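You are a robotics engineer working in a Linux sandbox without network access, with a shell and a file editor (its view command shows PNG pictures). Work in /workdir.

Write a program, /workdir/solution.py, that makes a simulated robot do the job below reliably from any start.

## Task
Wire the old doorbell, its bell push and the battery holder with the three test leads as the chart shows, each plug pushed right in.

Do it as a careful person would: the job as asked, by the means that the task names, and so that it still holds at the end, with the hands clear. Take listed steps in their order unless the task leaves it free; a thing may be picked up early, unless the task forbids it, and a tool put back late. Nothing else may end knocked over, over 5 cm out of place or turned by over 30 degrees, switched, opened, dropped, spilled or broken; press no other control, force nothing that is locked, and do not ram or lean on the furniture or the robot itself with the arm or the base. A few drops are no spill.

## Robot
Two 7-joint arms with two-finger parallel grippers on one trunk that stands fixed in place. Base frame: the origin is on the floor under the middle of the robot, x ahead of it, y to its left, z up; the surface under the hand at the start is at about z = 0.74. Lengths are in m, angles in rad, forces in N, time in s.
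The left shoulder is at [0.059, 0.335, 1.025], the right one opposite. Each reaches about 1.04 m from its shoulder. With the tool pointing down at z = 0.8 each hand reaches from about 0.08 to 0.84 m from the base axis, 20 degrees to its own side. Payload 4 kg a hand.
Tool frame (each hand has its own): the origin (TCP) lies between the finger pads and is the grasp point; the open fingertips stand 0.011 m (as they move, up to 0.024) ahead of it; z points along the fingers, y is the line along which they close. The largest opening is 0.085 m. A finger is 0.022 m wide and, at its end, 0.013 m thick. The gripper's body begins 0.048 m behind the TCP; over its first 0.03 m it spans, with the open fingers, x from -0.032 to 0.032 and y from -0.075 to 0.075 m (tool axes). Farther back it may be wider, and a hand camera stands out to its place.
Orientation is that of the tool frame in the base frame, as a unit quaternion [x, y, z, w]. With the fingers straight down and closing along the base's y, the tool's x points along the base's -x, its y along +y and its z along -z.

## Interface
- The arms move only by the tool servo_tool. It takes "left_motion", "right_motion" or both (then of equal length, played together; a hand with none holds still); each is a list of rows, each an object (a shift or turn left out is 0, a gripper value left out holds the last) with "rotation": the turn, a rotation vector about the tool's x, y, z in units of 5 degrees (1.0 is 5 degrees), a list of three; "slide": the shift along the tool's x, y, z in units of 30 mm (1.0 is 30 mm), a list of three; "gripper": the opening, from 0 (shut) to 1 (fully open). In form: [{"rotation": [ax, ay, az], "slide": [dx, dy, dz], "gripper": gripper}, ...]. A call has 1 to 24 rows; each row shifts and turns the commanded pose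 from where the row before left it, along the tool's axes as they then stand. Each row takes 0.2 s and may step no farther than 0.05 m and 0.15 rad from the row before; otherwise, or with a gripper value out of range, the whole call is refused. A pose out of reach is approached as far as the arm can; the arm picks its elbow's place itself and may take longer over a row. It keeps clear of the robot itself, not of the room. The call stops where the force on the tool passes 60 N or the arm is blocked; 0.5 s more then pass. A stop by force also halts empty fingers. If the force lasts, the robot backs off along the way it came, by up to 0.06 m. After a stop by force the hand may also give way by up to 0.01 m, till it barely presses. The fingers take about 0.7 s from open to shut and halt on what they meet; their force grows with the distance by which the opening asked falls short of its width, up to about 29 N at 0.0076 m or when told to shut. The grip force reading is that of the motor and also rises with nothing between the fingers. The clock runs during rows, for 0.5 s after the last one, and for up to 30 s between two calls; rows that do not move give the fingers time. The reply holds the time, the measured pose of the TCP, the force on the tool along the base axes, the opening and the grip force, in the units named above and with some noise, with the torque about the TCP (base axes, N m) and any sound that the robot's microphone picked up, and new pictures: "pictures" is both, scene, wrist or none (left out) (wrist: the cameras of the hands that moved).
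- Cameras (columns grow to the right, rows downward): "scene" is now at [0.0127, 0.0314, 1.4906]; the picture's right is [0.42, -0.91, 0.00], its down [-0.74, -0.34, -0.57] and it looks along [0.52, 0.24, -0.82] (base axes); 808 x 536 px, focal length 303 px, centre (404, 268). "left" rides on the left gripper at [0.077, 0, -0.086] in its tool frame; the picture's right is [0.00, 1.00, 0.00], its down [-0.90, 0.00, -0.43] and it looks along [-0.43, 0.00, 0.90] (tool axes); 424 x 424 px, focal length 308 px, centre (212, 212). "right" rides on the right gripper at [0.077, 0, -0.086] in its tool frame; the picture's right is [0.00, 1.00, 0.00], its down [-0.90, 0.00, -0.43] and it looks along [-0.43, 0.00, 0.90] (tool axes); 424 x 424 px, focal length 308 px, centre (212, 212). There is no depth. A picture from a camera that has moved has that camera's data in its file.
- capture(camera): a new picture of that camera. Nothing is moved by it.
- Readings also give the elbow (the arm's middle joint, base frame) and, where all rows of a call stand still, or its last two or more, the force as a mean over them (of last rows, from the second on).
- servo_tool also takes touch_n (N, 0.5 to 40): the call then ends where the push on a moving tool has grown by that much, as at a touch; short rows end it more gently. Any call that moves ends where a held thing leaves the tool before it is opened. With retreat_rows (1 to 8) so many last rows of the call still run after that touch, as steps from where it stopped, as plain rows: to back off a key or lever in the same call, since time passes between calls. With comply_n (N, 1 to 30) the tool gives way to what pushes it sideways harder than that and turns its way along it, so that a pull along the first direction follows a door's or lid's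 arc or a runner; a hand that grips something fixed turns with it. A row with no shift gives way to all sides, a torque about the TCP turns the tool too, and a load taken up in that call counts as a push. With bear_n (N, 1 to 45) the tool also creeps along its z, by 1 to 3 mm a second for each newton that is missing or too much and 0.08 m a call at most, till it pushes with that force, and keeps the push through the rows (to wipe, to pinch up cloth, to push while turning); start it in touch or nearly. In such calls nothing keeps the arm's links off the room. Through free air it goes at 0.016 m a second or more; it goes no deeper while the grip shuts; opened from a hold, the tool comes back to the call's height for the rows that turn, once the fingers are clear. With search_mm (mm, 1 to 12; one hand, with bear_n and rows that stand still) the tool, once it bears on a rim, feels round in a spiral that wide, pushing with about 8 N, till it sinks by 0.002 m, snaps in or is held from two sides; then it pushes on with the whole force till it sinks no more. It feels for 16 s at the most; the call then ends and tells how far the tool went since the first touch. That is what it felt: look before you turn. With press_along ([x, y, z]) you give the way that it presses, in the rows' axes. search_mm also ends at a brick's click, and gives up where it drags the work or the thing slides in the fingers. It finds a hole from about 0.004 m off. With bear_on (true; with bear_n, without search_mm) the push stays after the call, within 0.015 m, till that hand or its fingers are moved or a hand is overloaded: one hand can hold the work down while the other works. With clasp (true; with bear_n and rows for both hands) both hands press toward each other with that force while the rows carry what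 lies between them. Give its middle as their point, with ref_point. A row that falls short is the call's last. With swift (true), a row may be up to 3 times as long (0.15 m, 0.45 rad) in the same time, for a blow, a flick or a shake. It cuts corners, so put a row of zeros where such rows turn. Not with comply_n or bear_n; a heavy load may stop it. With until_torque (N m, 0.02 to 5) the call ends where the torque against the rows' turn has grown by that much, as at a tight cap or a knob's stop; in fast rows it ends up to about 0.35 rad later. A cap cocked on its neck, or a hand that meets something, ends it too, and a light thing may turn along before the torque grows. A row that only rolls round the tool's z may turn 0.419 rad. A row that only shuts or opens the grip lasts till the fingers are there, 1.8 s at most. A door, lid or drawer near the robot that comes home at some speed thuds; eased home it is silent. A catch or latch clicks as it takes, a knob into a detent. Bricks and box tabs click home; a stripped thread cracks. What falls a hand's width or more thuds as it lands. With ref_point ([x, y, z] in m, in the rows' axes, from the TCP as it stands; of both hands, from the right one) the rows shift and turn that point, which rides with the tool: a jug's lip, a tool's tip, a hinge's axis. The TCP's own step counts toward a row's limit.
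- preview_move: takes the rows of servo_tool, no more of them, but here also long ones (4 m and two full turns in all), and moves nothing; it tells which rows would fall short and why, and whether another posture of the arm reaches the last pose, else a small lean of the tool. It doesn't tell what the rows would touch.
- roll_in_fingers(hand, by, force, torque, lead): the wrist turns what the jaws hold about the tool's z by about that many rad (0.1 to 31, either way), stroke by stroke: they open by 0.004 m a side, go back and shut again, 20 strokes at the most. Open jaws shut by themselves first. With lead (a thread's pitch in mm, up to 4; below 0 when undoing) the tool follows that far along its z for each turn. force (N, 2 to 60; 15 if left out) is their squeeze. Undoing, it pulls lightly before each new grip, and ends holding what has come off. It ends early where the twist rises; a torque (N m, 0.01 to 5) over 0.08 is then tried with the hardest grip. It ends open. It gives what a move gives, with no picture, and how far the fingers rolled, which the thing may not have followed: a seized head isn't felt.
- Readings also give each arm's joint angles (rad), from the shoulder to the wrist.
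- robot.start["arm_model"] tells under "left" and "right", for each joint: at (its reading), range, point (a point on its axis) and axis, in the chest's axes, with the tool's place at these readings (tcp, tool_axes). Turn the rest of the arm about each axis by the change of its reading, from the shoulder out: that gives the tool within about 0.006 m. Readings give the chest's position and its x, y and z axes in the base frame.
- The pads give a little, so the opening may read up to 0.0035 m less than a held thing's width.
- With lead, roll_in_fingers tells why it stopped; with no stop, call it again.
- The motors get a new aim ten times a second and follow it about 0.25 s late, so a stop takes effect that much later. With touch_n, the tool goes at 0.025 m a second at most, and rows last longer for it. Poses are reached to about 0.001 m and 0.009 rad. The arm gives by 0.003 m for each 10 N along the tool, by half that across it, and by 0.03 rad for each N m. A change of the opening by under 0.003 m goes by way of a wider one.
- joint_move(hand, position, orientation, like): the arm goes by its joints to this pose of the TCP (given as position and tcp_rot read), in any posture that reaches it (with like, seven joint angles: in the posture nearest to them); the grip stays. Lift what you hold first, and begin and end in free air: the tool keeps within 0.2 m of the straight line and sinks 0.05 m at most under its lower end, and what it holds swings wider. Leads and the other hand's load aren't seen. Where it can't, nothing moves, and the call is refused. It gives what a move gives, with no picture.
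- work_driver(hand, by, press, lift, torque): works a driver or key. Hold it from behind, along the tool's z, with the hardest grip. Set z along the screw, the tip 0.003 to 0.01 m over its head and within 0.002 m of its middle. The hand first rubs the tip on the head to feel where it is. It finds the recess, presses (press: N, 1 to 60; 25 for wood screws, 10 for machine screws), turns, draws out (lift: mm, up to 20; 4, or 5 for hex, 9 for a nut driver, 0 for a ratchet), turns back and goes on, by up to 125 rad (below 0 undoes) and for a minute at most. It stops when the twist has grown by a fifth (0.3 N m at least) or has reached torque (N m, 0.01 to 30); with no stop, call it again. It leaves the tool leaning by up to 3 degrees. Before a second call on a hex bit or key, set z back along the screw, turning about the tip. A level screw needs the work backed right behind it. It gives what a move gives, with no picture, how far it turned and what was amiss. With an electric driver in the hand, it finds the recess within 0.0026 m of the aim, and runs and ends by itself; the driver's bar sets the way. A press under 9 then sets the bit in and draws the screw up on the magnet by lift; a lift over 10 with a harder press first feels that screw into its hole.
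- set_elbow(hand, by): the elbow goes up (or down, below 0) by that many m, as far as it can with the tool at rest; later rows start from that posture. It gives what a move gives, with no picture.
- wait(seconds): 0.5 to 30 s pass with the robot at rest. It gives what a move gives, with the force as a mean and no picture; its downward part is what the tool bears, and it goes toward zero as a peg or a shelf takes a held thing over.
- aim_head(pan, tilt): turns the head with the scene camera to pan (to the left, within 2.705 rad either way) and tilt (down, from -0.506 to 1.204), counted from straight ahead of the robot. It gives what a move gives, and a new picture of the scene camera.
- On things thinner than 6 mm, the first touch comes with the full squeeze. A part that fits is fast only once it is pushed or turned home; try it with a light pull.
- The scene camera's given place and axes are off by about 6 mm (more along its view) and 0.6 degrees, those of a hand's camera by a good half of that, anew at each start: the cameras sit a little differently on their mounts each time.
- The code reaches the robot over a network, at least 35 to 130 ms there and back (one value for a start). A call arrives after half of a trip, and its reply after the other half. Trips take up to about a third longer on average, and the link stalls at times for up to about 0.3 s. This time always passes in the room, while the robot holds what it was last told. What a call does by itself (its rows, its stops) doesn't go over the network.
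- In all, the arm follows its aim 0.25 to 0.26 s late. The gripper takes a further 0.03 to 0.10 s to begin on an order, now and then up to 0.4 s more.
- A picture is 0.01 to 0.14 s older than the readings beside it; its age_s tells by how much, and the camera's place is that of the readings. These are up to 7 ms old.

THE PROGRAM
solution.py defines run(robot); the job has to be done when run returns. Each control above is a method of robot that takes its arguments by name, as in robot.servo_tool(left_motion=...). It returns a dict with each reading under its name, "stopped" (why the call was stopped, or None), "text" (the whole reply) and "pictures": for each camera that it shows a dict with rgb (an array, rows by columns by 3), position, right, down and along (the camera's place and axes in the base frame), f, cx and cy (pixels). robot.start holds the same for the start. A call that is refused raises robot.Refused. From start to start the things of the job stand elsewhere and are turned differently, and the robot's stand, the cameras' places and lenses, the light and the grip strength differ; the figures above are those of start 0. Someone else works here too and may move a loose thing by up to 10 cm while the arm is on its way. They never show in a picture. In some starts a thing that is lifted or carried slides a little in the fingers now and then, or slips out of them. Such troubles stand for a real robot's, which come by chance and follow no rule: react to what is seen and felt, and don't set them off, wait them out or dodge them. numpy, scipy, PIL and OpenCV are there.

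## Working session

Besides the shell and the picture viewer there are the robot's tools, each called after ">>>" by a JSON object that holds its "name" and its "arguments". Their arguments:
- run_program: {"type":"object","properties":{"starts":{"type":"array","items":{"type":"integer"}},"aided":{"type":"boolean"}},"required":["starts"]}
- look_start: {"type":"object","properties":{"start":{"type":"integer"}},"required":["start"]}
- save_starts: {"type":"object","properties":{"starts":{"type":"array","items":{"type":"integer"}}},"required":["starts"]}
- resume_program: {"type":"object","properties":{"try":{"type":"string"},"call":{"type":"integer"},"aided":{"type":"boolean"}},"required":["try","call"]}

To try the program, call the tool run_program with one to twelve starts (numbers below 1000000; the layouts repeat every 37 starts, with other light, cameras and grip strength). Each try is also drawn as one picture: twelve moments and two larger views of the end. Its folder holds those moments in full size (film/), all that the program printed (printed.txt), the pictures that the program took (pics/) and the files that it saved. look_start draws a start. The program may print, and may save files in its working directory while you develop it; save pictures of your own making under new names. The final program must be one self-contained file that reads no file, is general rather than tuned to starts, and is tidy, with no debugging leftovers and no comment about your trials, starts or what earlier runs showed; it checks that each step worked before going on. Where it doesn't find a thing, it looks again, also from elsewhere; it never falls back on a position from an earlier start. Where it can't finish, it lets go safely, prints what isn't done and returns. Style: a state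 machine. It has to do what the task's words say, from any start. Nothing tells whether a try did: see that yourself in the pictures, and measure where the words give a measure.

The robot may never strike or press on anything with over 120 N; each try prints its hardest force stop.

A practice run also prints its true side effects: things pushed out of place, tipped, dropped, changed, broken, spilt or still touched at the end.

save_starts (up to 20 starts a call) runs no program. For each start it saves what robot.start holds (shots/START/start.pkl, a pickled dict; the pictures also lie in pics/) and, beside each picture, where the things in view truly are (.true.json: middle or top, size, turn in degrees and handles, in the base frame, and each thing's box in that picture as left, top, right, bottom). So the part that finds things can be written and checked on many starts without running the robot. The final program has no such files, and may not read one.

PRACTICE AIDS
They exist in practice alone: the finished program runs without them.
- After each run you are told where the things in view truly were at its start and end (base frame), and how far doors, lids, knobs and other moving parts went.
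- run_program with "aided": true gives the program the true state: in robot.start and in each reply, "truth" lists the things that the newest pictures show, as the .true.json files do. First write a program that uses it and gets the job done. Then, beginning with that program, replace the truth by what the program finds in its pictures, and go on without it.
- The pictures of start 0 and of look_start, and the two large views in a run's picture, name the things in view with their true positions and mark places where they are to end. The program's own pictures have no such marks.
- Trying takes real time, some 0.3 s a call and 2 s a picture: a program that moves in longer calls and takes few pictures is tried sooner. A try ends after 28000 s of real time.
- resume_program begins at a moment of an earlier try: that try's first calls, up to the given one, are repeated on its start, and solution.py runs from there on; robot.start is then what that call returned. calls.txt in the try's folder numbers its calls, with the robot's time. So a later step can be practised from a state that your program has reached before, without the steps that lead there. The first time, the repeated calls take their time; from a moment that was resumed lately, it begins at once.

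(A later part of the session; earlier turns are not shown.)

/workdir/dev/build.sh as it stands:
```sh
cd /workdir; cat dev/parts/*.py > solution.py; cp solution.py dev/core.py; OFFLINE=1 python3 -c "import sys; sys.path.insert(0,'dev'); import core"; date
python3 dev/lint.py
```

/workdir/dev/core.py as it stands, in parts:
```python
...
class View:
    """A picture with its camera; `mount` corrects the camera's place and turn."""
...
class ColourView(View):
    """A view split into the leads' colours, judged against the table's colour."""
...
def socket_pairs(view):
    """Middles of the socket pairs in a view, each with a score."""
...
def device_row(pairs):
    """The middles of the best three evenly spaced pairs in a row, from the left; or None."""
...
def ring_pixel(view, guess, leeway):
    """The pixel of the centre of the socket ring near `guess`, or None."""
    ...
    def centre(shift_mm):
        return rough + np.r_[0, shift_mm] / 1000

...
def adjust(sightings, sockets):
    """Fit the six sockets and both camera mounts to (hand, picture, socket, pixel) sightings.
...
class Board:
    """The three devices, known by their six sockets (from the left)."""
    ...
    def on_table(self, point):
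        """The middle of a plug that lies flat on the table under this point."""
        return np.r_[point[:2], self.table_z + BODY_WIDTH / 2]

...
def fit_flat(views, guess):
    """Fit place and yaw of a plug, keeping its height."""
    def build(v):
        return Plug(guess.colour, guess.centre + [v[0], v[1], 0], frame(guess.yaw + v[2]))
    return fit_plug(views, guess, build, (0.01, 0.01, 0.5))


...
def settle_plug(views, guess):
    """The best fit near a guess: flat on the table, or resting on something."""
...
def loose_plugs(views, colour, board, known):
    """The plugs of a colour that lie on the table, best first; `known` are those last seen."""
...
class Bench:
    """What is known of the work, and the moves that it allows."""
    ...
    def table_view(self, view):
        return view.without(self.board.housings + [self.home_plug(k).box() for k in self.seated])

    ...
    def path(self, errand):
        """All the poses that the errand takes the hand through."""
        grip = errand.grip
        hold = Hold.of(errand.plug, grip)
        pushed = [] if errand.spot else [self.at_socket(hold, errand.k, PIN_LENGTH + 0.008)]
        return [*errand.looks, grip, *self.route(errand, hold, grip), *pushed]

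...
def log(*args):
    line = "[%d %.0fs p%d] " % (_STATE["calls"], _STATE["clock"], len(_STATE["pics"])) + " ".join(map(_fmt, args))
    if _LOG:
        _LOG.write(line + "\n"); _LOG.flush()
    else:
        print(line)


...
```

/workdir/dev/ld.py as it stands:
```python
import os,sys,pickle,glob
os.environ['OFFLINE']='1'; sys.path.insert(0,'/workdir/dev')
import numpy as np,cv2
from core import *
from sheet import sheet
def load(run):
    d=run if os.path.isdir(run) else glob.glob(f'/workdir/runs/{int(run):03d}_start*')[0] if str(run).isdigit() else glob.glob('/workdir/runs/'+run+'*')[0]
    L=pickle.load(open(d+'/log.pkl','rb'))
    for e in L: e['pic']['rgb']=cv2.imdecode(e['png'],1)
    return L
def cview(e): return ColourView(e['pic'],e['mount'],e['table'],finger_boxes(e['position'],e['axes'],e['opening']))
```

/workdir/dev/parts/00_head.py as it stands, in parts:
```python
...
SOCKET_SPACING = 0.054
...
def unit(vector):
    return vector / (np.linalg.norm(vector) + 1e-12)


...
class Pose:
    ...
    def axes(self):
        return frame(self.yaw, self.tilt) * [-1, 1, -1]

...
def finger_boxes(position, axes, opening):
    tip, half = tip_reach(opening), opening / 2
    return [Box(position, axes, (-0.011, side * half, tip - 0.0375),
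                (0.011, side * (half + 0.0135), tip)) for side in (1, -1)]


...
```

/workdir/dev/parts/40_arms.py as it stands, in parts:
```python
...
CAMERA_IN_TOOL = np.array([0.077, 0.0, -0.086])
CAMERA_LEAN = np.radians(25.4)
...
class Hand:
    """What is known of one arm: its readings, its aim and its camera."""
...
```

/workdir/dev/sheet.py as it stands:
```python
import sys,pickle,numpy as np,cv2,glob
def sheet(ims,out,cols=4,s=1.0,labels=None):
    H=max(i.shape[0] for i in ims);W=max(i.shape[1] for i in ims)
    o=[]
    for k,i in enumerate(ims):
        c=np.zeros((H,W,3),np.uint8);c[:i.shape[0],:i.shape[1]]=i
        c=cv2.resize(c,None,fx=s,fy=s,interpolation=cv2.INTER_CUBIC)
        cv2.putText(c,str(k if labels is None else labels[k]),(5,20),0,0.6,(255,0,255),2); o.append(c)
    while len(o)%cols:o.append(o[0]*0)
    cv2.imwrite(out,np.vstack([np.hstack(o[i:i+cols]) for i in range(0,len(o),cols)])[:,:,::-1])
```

View /workdir/view/b.png

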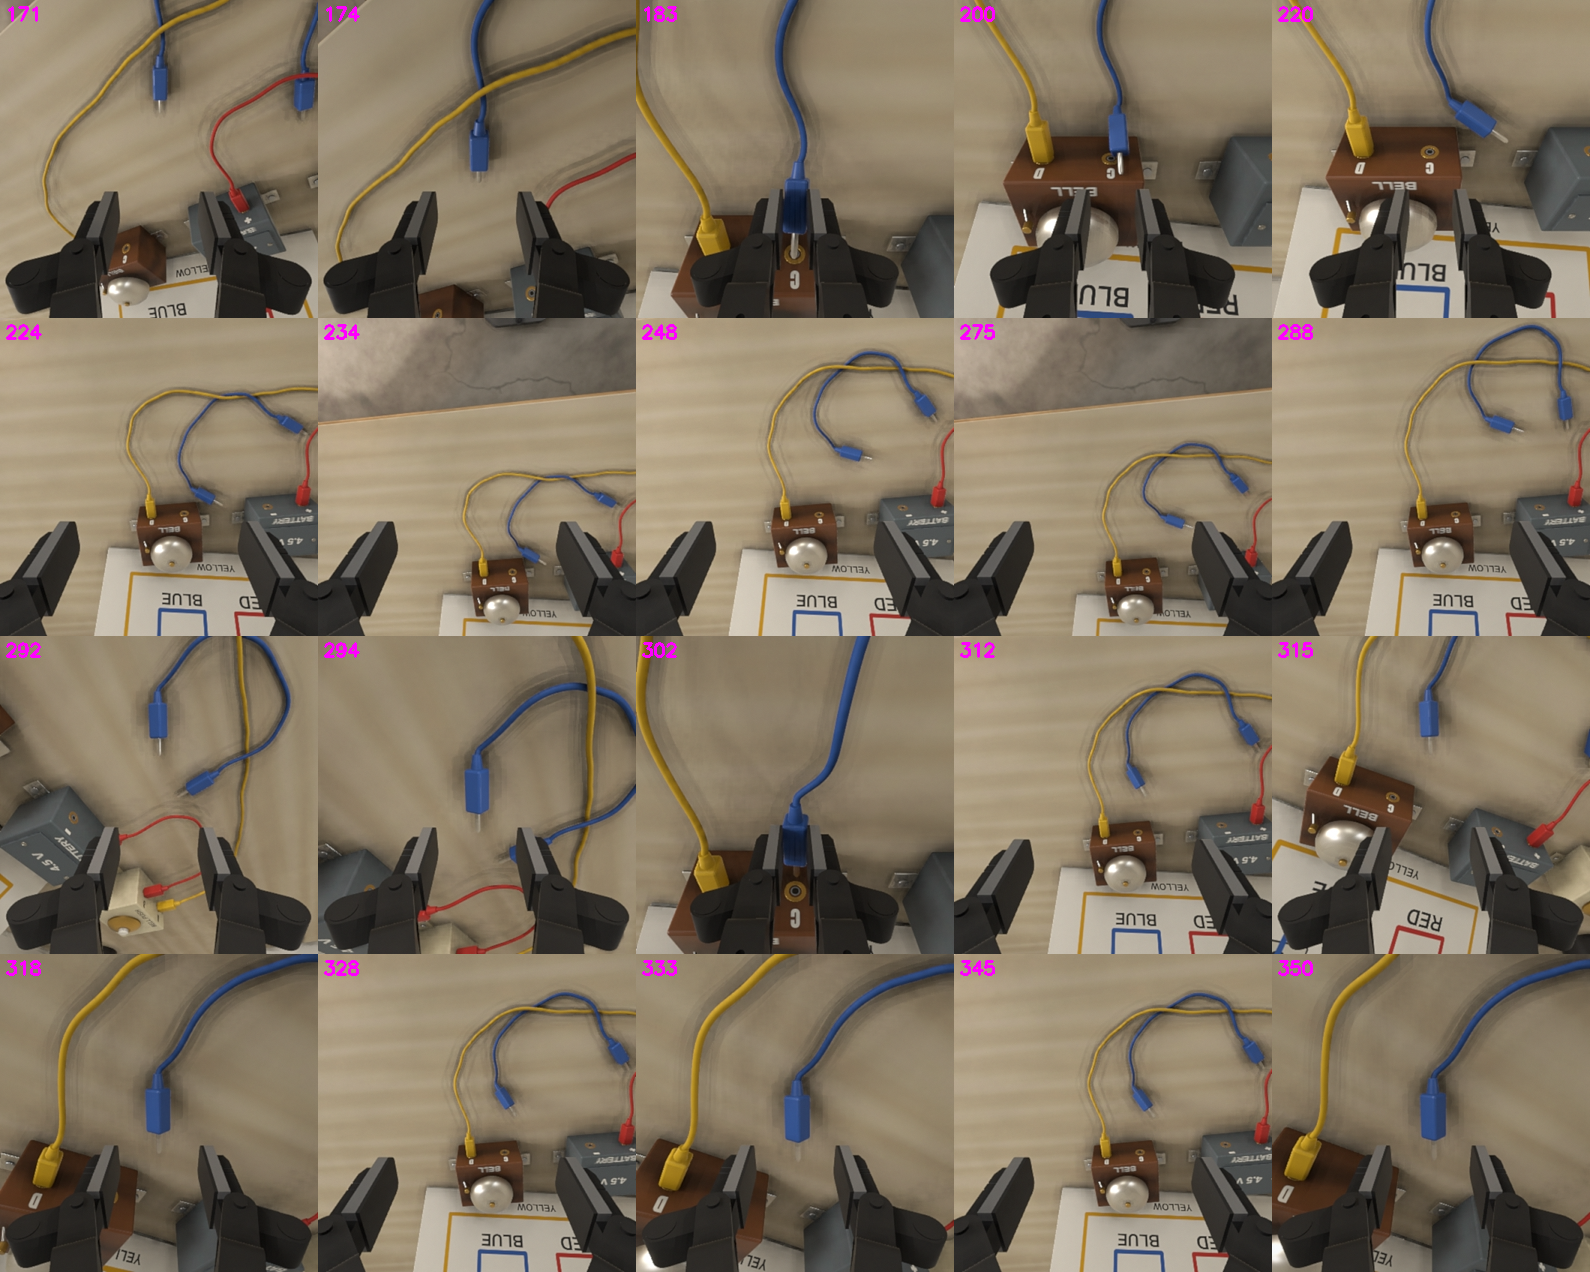

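View /workdir/view/a.png

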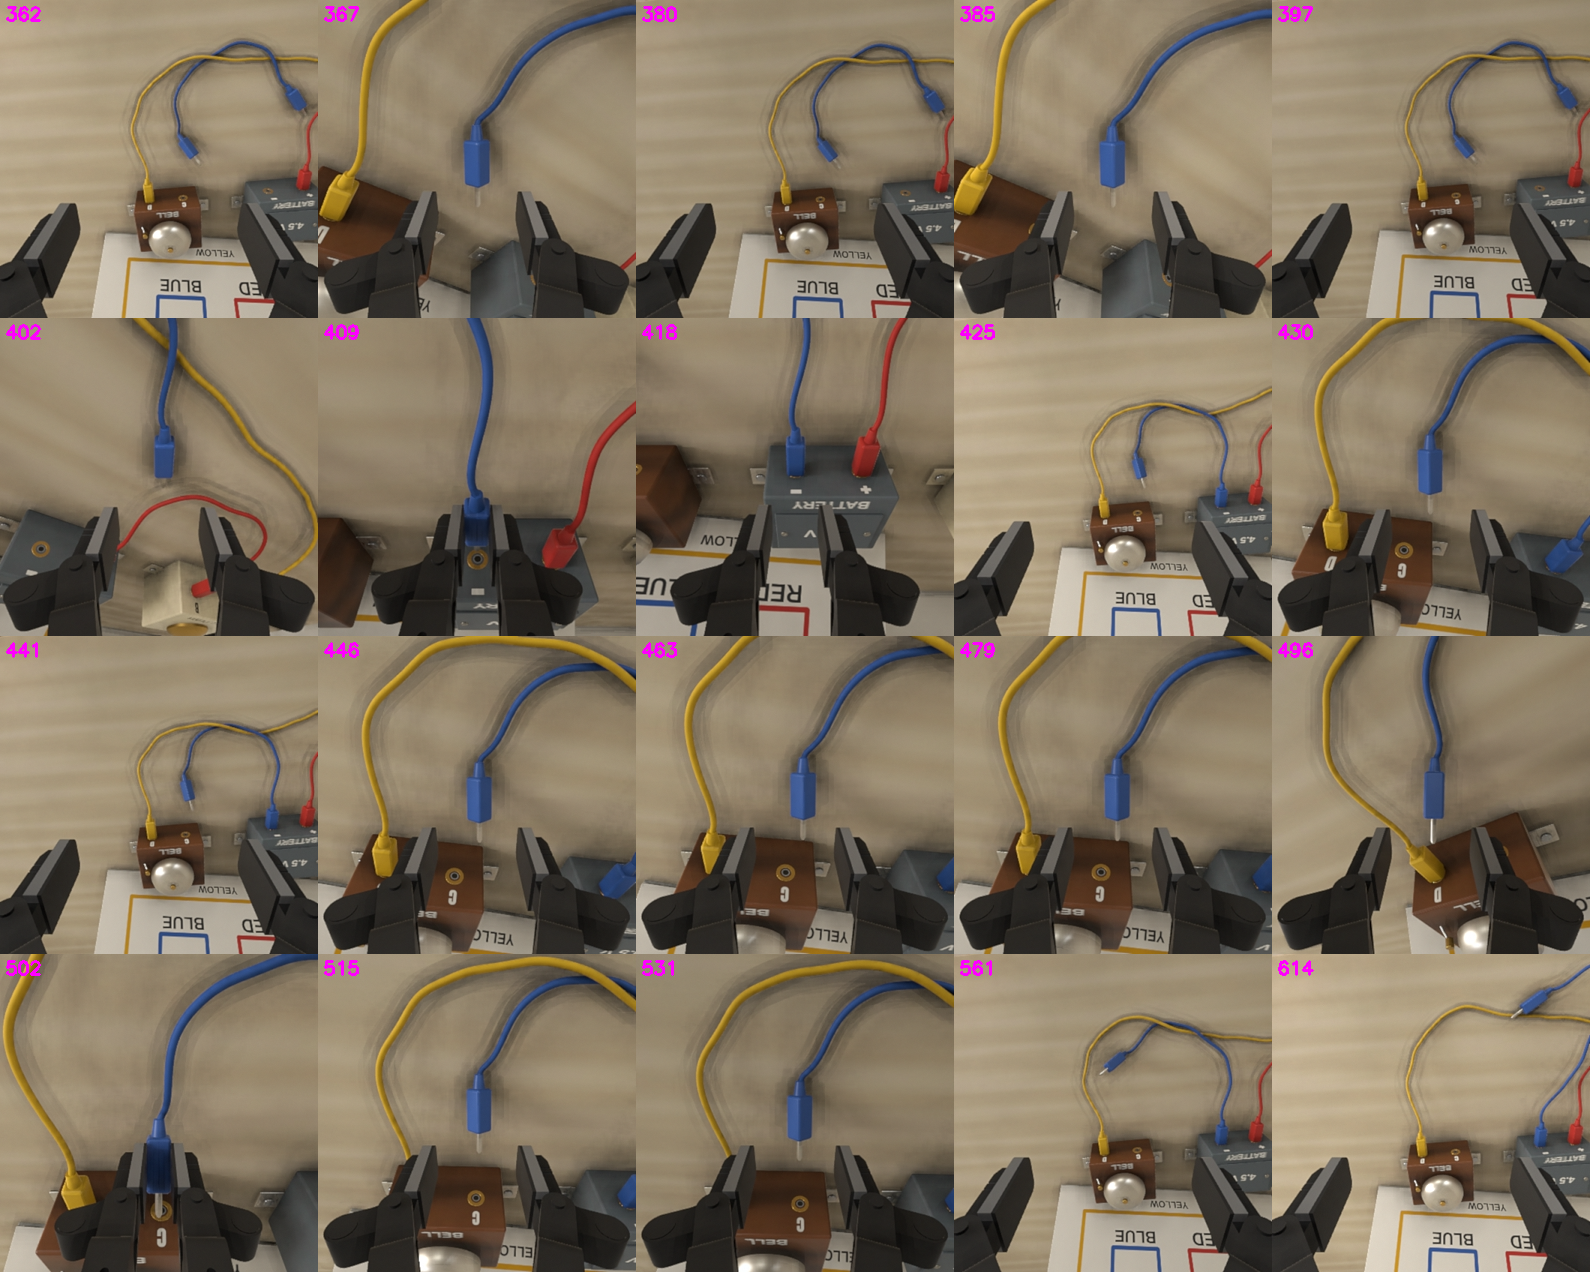

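```bash
cd /workdir && awk 'NR>=150&&NR<=470{printf "%s%s:%.1f ", ($4=="capture"?"\n"$1" ":""), substr($4,1,1), $2-p} {p=$2}' runs/027_start481792/calls.txt | cut -c1-200; sh dev/build.sh
```

```text
s:1.2 s:17.3 s:2.0 
153 c:0.1 s:2.0 s:1.0 s:0.9 s:1.0 s:3.4 s:3.4 s:2.0 s:1.6 s:1.5 s:1.6 s:1.6 s:1.6 s:1.2 s:2.1 s:2.0 
169 c:0.0 s:2.2 s:0.8 s:0.9 s:2.4 s:1.6 s:2.4 s:1.2 s:3.2 s:1.5 s:1.6 s:1.6 s:1.6 s:1.6 s:1.6 s:1.2 s:1.7 s:2.0 
187 c:0.1 s:1.6 s:2.2 
190 c:0.0 
191 c:0.1 s:5.5 
193 c:0.1 
194 c:0.1 s:2.1 
196 c:0.1 
197 c:0.1 s:5.1 
199 c:0.1 
200 c:0.1 p:0.5 s:1.7 s:2.0 s:1.0 s:1.8 s:2.5 s:1.4 s:3.6 s:1.2 s:1.7 s:2.2 
212 c:0.1 
213 c:0.1 p:2.8 p:0.1 p:0.1 p:0.0 p:0.1 p:0.1 p:0.2 p:0.1 p:0.1 p:0.1 p:0.0 p:0.1 p:0.2 p:0.0 p:0.1 p:0.1 p:0.1 p:0.0 p:0.2 p:0.1 p:0.1 p:0.1 p:0.1 p:0.1 s:1.8 
239 c:0.1 
240 c:0.1 p:0.7 s:2.3 s:2.0 s:1.8 s:2.8 s:1.2 s:4.3 s:1.2 s:1.6 s:2.2 
251 c:0.1 
252 c:0.1 p:4.0 s:3.3 
255 c:0.1 s:1.8 
257 c:0.1 s:3.7 s:0.9 s:1.6 s:2.4 s:1.2 s:13.5 
264 c:0.1 s:1.0 s:1.2 s:2.5 s:1.2 s:1.4 s:1.2 j:4.2 s:2.2 
273 c:0.1 
274 c:0.1 p:3.4 s:2.2 
277 c:0.1 s:1.8 
279 c:0.1 s:4.3 s:1.0 s:1.6 s:2.4 s:1.2 s:2.2 s:1.4 s:2.2 
288 c:0.0 
289 c:0.2 p:2.2 s:2.2 
292 c:0.1 s:1.8 
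294 c:0.1 s:2.7 s:1.0 s:0.9 s:1.6 s:2.2 s:1.2 s:2.4 s:1.3 s:2.2 
304 c:0.1 
305 c:0.1 p:2.5 s:2.2 
308 c:0.0 s:1.9 
310 c:0.1 s:3.2 s:1.0 s:1.0 s:1.6 s:2.1 s:1.4 s:2.6 s:1.4 s:2.4 
320 c:0.0 
321 c:0.1 p:2.4 s:2.2 
324 c:0.0 s:1.9 
326 c:0.1 s:2.9 s:1.0 s:1.0 s:1.0 s:1.5 s:2.2 s:1.4 s:2.0 s:1.6 s:2.4 
337 c:0.0 
338 c:0.1 p:1.8 s:2.2 
341 c:0.0 s:1.9 
343 c:0.0 s:2.6 s:1.0 s:1.0 s:1.6 s:2.3 s:1.4 s:2.3 s:1.4 s:2.4 
353 c:0.1 
354 c:0.1 p:1.9 s:2.2 
357 c:0.1 s:1.8 
359 c:0.1 s:2.4 s:1.0 s:1.6 s:2.2 s:1.2 s:9.6 
366 c:0.0 s:1.8 s:3.4 s:3.1 s:1.6 s:1.2 s:1.6 s:2.0 
374 c:0.1 s:1.3 s:1.2 j:3.9 j:1.6 s:2.1 
380 c:0.1 
381 c:0.1 p:1.2 s:2.1 
384 c:0.1 s:1.9 
386 c:0.1 s:4.7 s:1.0 s:1.6 s:2.4 s:1.4 s:1.8 s:1.4 s:2.2 
395 c:0.1 
396 c:0.1 p:1.0 s:2.2 
399 c:0.0 s:1.8 
401 c:0.1 s:5.0 s:1.0 s:1.0 s:1.6 s:2.2 s:1.3 s:1.8 s:1.4 s:2.2 
411 c:0.1 
412 c:0.1 p:1.2 s:2.2 
415 c:0.1 s:1.8 
417 c:0.0 s:2.5 s:1.0 s:1.0 s:1.5 s:2.3 s:1.3 s:1.8 s:1.4 s:2.2 
427 c:0.1 
428 c:0.1 p:0.8 s:2.2 
431 c:0.0 s:1.9 
433 c:0.1 s:3.0 s:1.0 s:1.0 s:1.6 s:2.2 s:1.4 s:1.3 s:1.4 s:2.2 
443 c:0.1 
444 c:0.1 p:1.0 s:2.2 
447 c:0.1 s:1.8 
449 c:0.1 s:3.4 s:1.6 s:2.2 s:1.2 s:4.7 
455 c:0.1 s:1.1 s:1.2 s:2.2 s:1.2 s:1.3 s:2.2 
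462 c:0.1 
463 c:0.1 p:0.5 s:2.2 
466 c:0.1 s:1.9 
468 c:0.0 s:4.4 s:1.0 
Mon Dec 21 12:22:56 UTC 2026
unused: []
unused members: []
```

>>> {"name": "run_program", "arguments": {"starts": [481792], "aided": false}}

```text
start 481792: the program ran to its end; ended at 348 s after 200 calls; force stops 0; side effects: none; picture: runs/028_start481792/film.png
truly, at the start (base frame, m): red test lead middle [0.56, -0.125, 0.743]; red test plug middle [0.633, -0.042, 0.747], turned -74.0 degrees; red test plug middle [0.666, -0.158, 0.747], turned -74.0 degrees; blue test lead middle [0.518, 0.123, 0.744]; blue test plug middle [0.626, 0.152, 0.747], turned -106.0 degrees; blue test plug middle [0.587, 0.039, 0.747], turned -107.0 degrees; yellow test lead middle [0.503, 0.025, 0.743]; yellow test plug middle [0.686, 0.235, 0.747], turned -101.0 degrees; yellow test plug middle [0.59, -0.241, 0.747], turned -102.0 degrees
truly, at the end (base frame, m): red test lead middle [0.621, 0.115, 0.764]; red test plug middle [0.712, 0.183, 0.776], turned -90.0 degrees; red test plug middle [0.713, 0.047, 0.776], turned -90.0 degrees; blue test lead middle [0.624, -0.075, 0.757]; blue test plug middle [0.712, -0.007, 0.776], turned -90.0 degrees; blue test plug middle [0.712, -0.143, 0.776], turned -90.0 degrees; yellow test lead middle [0.59, 0.026, 0.751]; yellow test plug middle [0.712, 0.237, 0.776], turned -90.0 degrees; yellow test plug middle [0.712, -0.197, 0.776], turned -90.0 degrees
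All six plugs are right in.
```

```bash
cd /workdir/dev && cat > off.py <<'EOF'
from ld import *
import json
class Rec:
    def __init__(s,run):
        s.d=f'/workdir/runs/{run}/pics/'
        s.files={int(os.path.basename(f)[:3]):f for f in glob.glob(s.d+'*.png') if not os.path.basename(f).startswith('000')}
        ids=sorted(s.files)
        pairs=socket_pairs(View(s.pic(ids[0])))+socket_pairs(View(s.pic(ids[1])))
        m=device_row(pairs); across=unit(m[0]-m[2])
        b=Board(np.array([x+side*across*SOCKET_SPACING/2 for x in m for side in (1,-1)]))
        S=[];s.table={}
        for h,own,I in (('left',(0,1,2,3),ids[2:6]),('right',(5,4,3,2),ids[6:10])):
            for seen,i in zip((own[:2],own[:2],own,own[2:]),I):
                p=s.pic(i)
                for k in seen:
                    px=ring_pixel(View(p),b.sockets[k],0.022)
                    if px is not None:S.append((h,p,k,px))
                if len(seen)==4: s.table[h]=np.median(p['rgb'][:150].reshape(-1,3),axis=0)
        so,s.mounts,e=adjust(S,b.sockets); s.board=Board(so)
        st=pickle.load(open(sorted(glob.glob('/workdir/shots/*/start.pkl'))[0],'rb'))
        s.bench=Bench(s.board,(Hand('left',st),Hand('right',st)))
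    def pic(s,i):
        f=s.files[i]; p={k:np.array(v) if isinstance(v,list) else v for k,v in json.load(open(f[:-4]+'.json')).items()}
        p['rgb']=cv2.imread(f)[:,:,::-1].copy(); return p
    def hand(s,i): return 'left' if 'left' in s.files[i] else 'right'
    def tool(s,i):
        p=s.pic(i); v=View(p)
        C=np.array([[0,1,0],[-np.cos(CAMERA_LEAN),0,-np.sin(CAMERA_LEAN)],[-np.sin(CAMERA_LEAN),0,np.cos(CAMERA_LEAN)]]).T
        ax=v.axes@C.T
        class T: pass
        t=T(); t.axes=ax; t.position=v.position-ax@CAMERA_IN_TOOL; return t
    def view(s,i,opening):
        t=s.tool(i); h=s.hand(i)
        return ColourView(s.pic(i),s.mounts[h],s.table[h],finger_boxes(t.position,t.axes,opening))
EOF
cat > t_off.py <<'EOF'
from off import *
R=Rec('027_start481792'); b=R.bench; b.seated={0,1,2,5}
print(R.board.sockets.round(4))
for sv,lk in (((167,168),(171,174)),((287,288),(292,294)),((311,312),(315,318)),((327,328),(331,333)),((344,345),(348,350)),((424,425),(428,430)),((456,457),(461,463)),((490,491),(494,496)),((509,510),(513,515))):
    b.views=[b.table_view(R.view(i,0.085)) for i in sv]
    b.loose=loose_plugs(b.views,'blue',R.board,[])
    log(sv,b.loose)
    plug=min(b.loose,key=lambda q:q.centre[1]); V=[]
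    for i in lk:
        V.append(b.table_view(R.view(i,0.045))); plug=fit_flat(V,plug); log('   ',i,plug,R.tool(i).position, np.degrees(np.arccos(-R.tool(i).axes[2,2])))
    q=settle_plug(V+b.views[:2],replace(plug,centre=R.board.on_table(plug.centre))); log('    settled',q,np.degrees(np.arcsin(q.axes[2,1])))
EOF
python3 t_off.py; cat > ../solution.py <<'EOF'
def run(robot):
    r = robot.start
    print({k: v for k, v in r.items() if k.startswith("right") or k in ("stopped", "heard")})
    r = robot.aim_head(pan=-0.2, tilt=0.85)
    robot.capture(camera="right")
    robot.capture(camera="left")
EOF
```

```text
[[ 0.72    0.2363  0.7758]
 [ 0.7199  0.1823  0.7758]
 [ 0.7193  0.0462  0.7763]
 [ 0.7193 -0.0078  0.7761]
 [ 0.7187 -0.1438  0.7768]
 [ 0.7187 -0.1978  0.7768]]
[0 0s p0] [167 168] [<b 0.6166 0.1529 0.7473 y-14 p-0 m0.89> <b 0.5307 0.0355 0.7473 y-32 p-0 m0.88>]
[0 0s p0]     171 <b 0.5309 0.0346 0.7473 y-31 p-0 m0.91> [0.5426 0.027 0.907] 13.82
[0 0s p0]     174 <b 0.5309 0.0345 0.7473 y-31 p-0 m0.91> [0.5244 0.0368 0.8234] 13.49
[0 0s p0]     settled <b 0.5308 0.0347 0.7473 y-31 p-0 m0.89> 0
[0 0s p0] [287 288] [<b 0.5702 0.0266 0.7473 y15 p0 m0.89> <b 0.5843 -0.0645 0.7473 y66 p0 m0.85>]
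[0 0s p0]     292 <b 0.5846 -0.0641 0.7473 y67 p0 m0.84> [0.5884 -0.0525 0.9078] 13.77
[0 0s p0]     294 <b 0.5849 -0.0632 0.7473 y67 p0 m0.81> [0.5814 -0.0715 0.8242] 14.06
[0 0s p0]     settled <b 0.5830 -0.0670 0.7559 y68 p10 m0.91> 12.57
[0 0s p0] [311 312] [<b 0.5826 0.0318 0.7473 y36 p0 m0.89> <b 0.6333 -0.1394 0.7473 y24 p0 m0.85>]
[0 0s p0]     315 <b 0.6337 -0.1390 0.7473 y26 p0 m0.84> [0.6457 -0.1324 0.9065] 13.98
[0 0s p0]     318 <b 0.6348 -0.1386 0.7473 y26 p0 m0.79> [0.627 -0.1418 0.822] 13.84
[0 0s p0]     settled <b 0.6302 -0.1405 0.7573 y26 p11 m0.90> 14.23
[0 0s p0] [327 328] [<b 0.5828 0.0319 0.7473 y36 p0 m0.89> <b 0.6355 -0.1366 0.7473 y28 p0 m0.85>]
[0 0s p0]     331 <b 0.6356 -0.1360 0.7473 y29 p0 m0.84> [0.6459 -0.1317 0.8994] 13.86
[0 0s p0]     333 <b 0.6358 -0.1359 0.7473 y30 p0 m0.78> [0.6291 -0.1416 0.8149] 13.69
[0 0s p0]     settled <b 0.6321 -0.1378 0.7570 y30 p11 m0.89> 14.04
[0 0s p0] [344 345] [<b 0.5831 0.0320 0.7473 y36 p0 m0.90> <b 0.6401 -0.1321 0.7473 y30 p0 m0.86>]
[0 0s p0]     348 <b 0.6398 -0.1316 0.7473 y32 p0 m0.84> [0.6519 -0.1252 0.9012] 13.55
[0 0s p0]     350 <b 0.6400 -0.1315 0.7473 y32 p0 m0.79> [0.6348 -0.1364 0.8153] 13.92
[0 0s p0]     settled <b 0.6364 -0.1335 0.7574 y33 p11 m0.90> 14.07
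[0 0s p0] [424 425] [<b 0.6504 -0.1340 0.7473 y10 p0 m0.82> <b 0.7015 -0.0082 0.7758 y-0 p-1 m0.73>]
[0 0s p0]     428 <b 0.6504 -0.1343 0.7473 y10 p0 m0.83> [0.6638 -0.1305 0.9085] 14.27
[0 0s p0]     430 <b 0.6516 -0.1342 0.7473 y11 p0 m0.79> [0.6441 -0.1348 0.8238] 14.18
[0 0s p0]     settled <b 0.6457 -0.1351 0.7586 y11 p6 m0.86> -0.2536
[0 0s p0] [456 457] [<b 0.6570 -0.1379 0.7473 y6 p0 m0.83> <b 0.7015 -0.0082 0.7753 y-0 p-1 m0.75>]
[0 0s p0]     461 <b 0.6571 -0.1380 0.7473 y7 p0 m0.82> [0.6709 -0.1409 0.9034] 13.82
[0 0s p0]     463 <b 0.6574 -0.1379 0.7473 y7 p0 m0.80> [0.6518 -0.1438 0.8172] 13.69
[0 0s p0]     settled <b 0.6524 -0.1389 0.7590 y7 p9 m0.91> -14.79
[0 0s p0] [490 491] [<b 0.6599 -0.1624 0.7473 y-24 p-0 m0.87> <b 0.7014 -0.0082 0.7756 y-0 p-1 m0.72>]
[0 0s p0]     494 <b 0.6589 -0.1651 0.7473 y-31 p-0 m0.91> [0.6708 -0.1681 0.9067] 13.75
[0 0s p0]     496 <b 0.6599 -0.1661 0.7473 y-31 p-0 m0.85> [0.6514 -0.163 0.8211] 13.78
[0 0s p0]     settled <b 0.6539 -0.1625 0.7620 y-31 p9 m0.88> 2.264
[0 0s p0] [509 510] [<b 0.6376 -0.1442 0.7473 y1 p0 m0.84> <b 0.7016 -0.0080 0.7756 y-0 p-1 m0.68>]
[0 0s p0]     513 <b 0.6381 -0.1445 0.7473 y2 p0 m0.85> [0.6485 -0.1438 0.9088] 14.23
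[0 0s p0]     515 <b 0.6393 -0.1446 0.7473 y2 p0 m0.80> [0.6289 -0.146 0.8236] 14.14
[0 0s p0]     settled <b 0.6330 -0.1447 0.7590 y2 p5 m0.86> -0.4296
```

>>> {"name": "resume_program", "arguments": {"try": "runs/027_start481792", "call": 300}}

```text
start 481792: the program ran to its end; ended at 484 s after 3 calls; force stops 0; side effects: blue lead is still touched; picture: runs/029_start481792/film.png
truly, at the start (base frame, m): red test lead middle [0.56, -0.125, 0.743]; red test plug middle [0.633, -0.042, 0.747], turned -74.0 degrees; red test plug middle [0.666, -0.158, 0.747], turned -74.0 degrees; blue test lead middle [0.518, 0.123, 0.744]; blue test plug middle [0.626, 0.152, 0.747], turned -106.0 degrees; blue test plug middle [0.587, 0.039, 0.747], turned -107.0 degrees; yellow test lead middle [0.503, 0.025, 0.743]; yellow test plug middle [0.686, 0.235, 0.747], turned -101.0 degrees; yellow test plug middle [0.59, -0.241, 0.747], turned -102.0 degrees
truly, at the end (base frame, m): red test lead middle [0.621, 0.115, 0.765]; red test plug middle [0.712, 0.183, 0.776], turned -90.0 degrees; red test plug middle [0.712, 0.047, 0.776], turned -90.0 degrees; blue test lead middle [0.591, -0.08, 0.745]; blue test plug middle [0.602, 0.042, 0.747], turned -40.0 degrees; blue test plug middle [0.693, -0.079, 0.757], turned -55.0 degrees; yellow test lead middle [0.575, 0.005, 0.751]; yellow test plug middle [0.712, 0.237, 0.776], turned -90.0 degrees; yellow test plug middle [0.712, -0.197, 0.776], turned -90.0 degrees; wiring chart middle [0.936, -0.103, 0.873], turned -99.0 degrees
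{'stopped': None, 'right_position': [0.6221, -0.1441, 0.7748], 'right_tcp_rot': [-0.251, 0.944, 0.056, 0.207], 'right_ft_force': [-0.5, -0.5, 0.5], 'right_mean force': [0.03, 0.06, 0.1], 'right_wrist_torque': [0.0, 0.04, 0.03], 'right_opening': 0.0, 'right_gripper_force': 18.8, 'right_joint angles': [-0.175, 0.932, -0.703, 1.773, 1.318, 0.415, 2.286], 'right_elbow': [0.3902, -0.3963, 1.2775], "right joints allow a turn about the tool's z of": [6.283, -0.873]}
```

```bash
cd /workdir && cp dev/keep/final2.py solution.py && md5sum solution.py && wc -l solution.py dev/parts/* && ls runs | tail -5
```

```text
1c3ad348c03098aadd4807909fbd3bb0  solution.py
  1646 solution.py
   135 dev/parts/00_head.py
    81 dev/parts/10_view.py
   153 dev/parts/20_sockets.py
   270 dev/parts/30_plugs.py
   208 dev/parts/40_arms.py
   332 dev/parts/45_plan.py
   483 dev/parts/50_job.py
    81 dev/parts/90_debug.py
  3389 total
027_start5588
027_start777793
027_start78858
028_start481792
029_start481792
```

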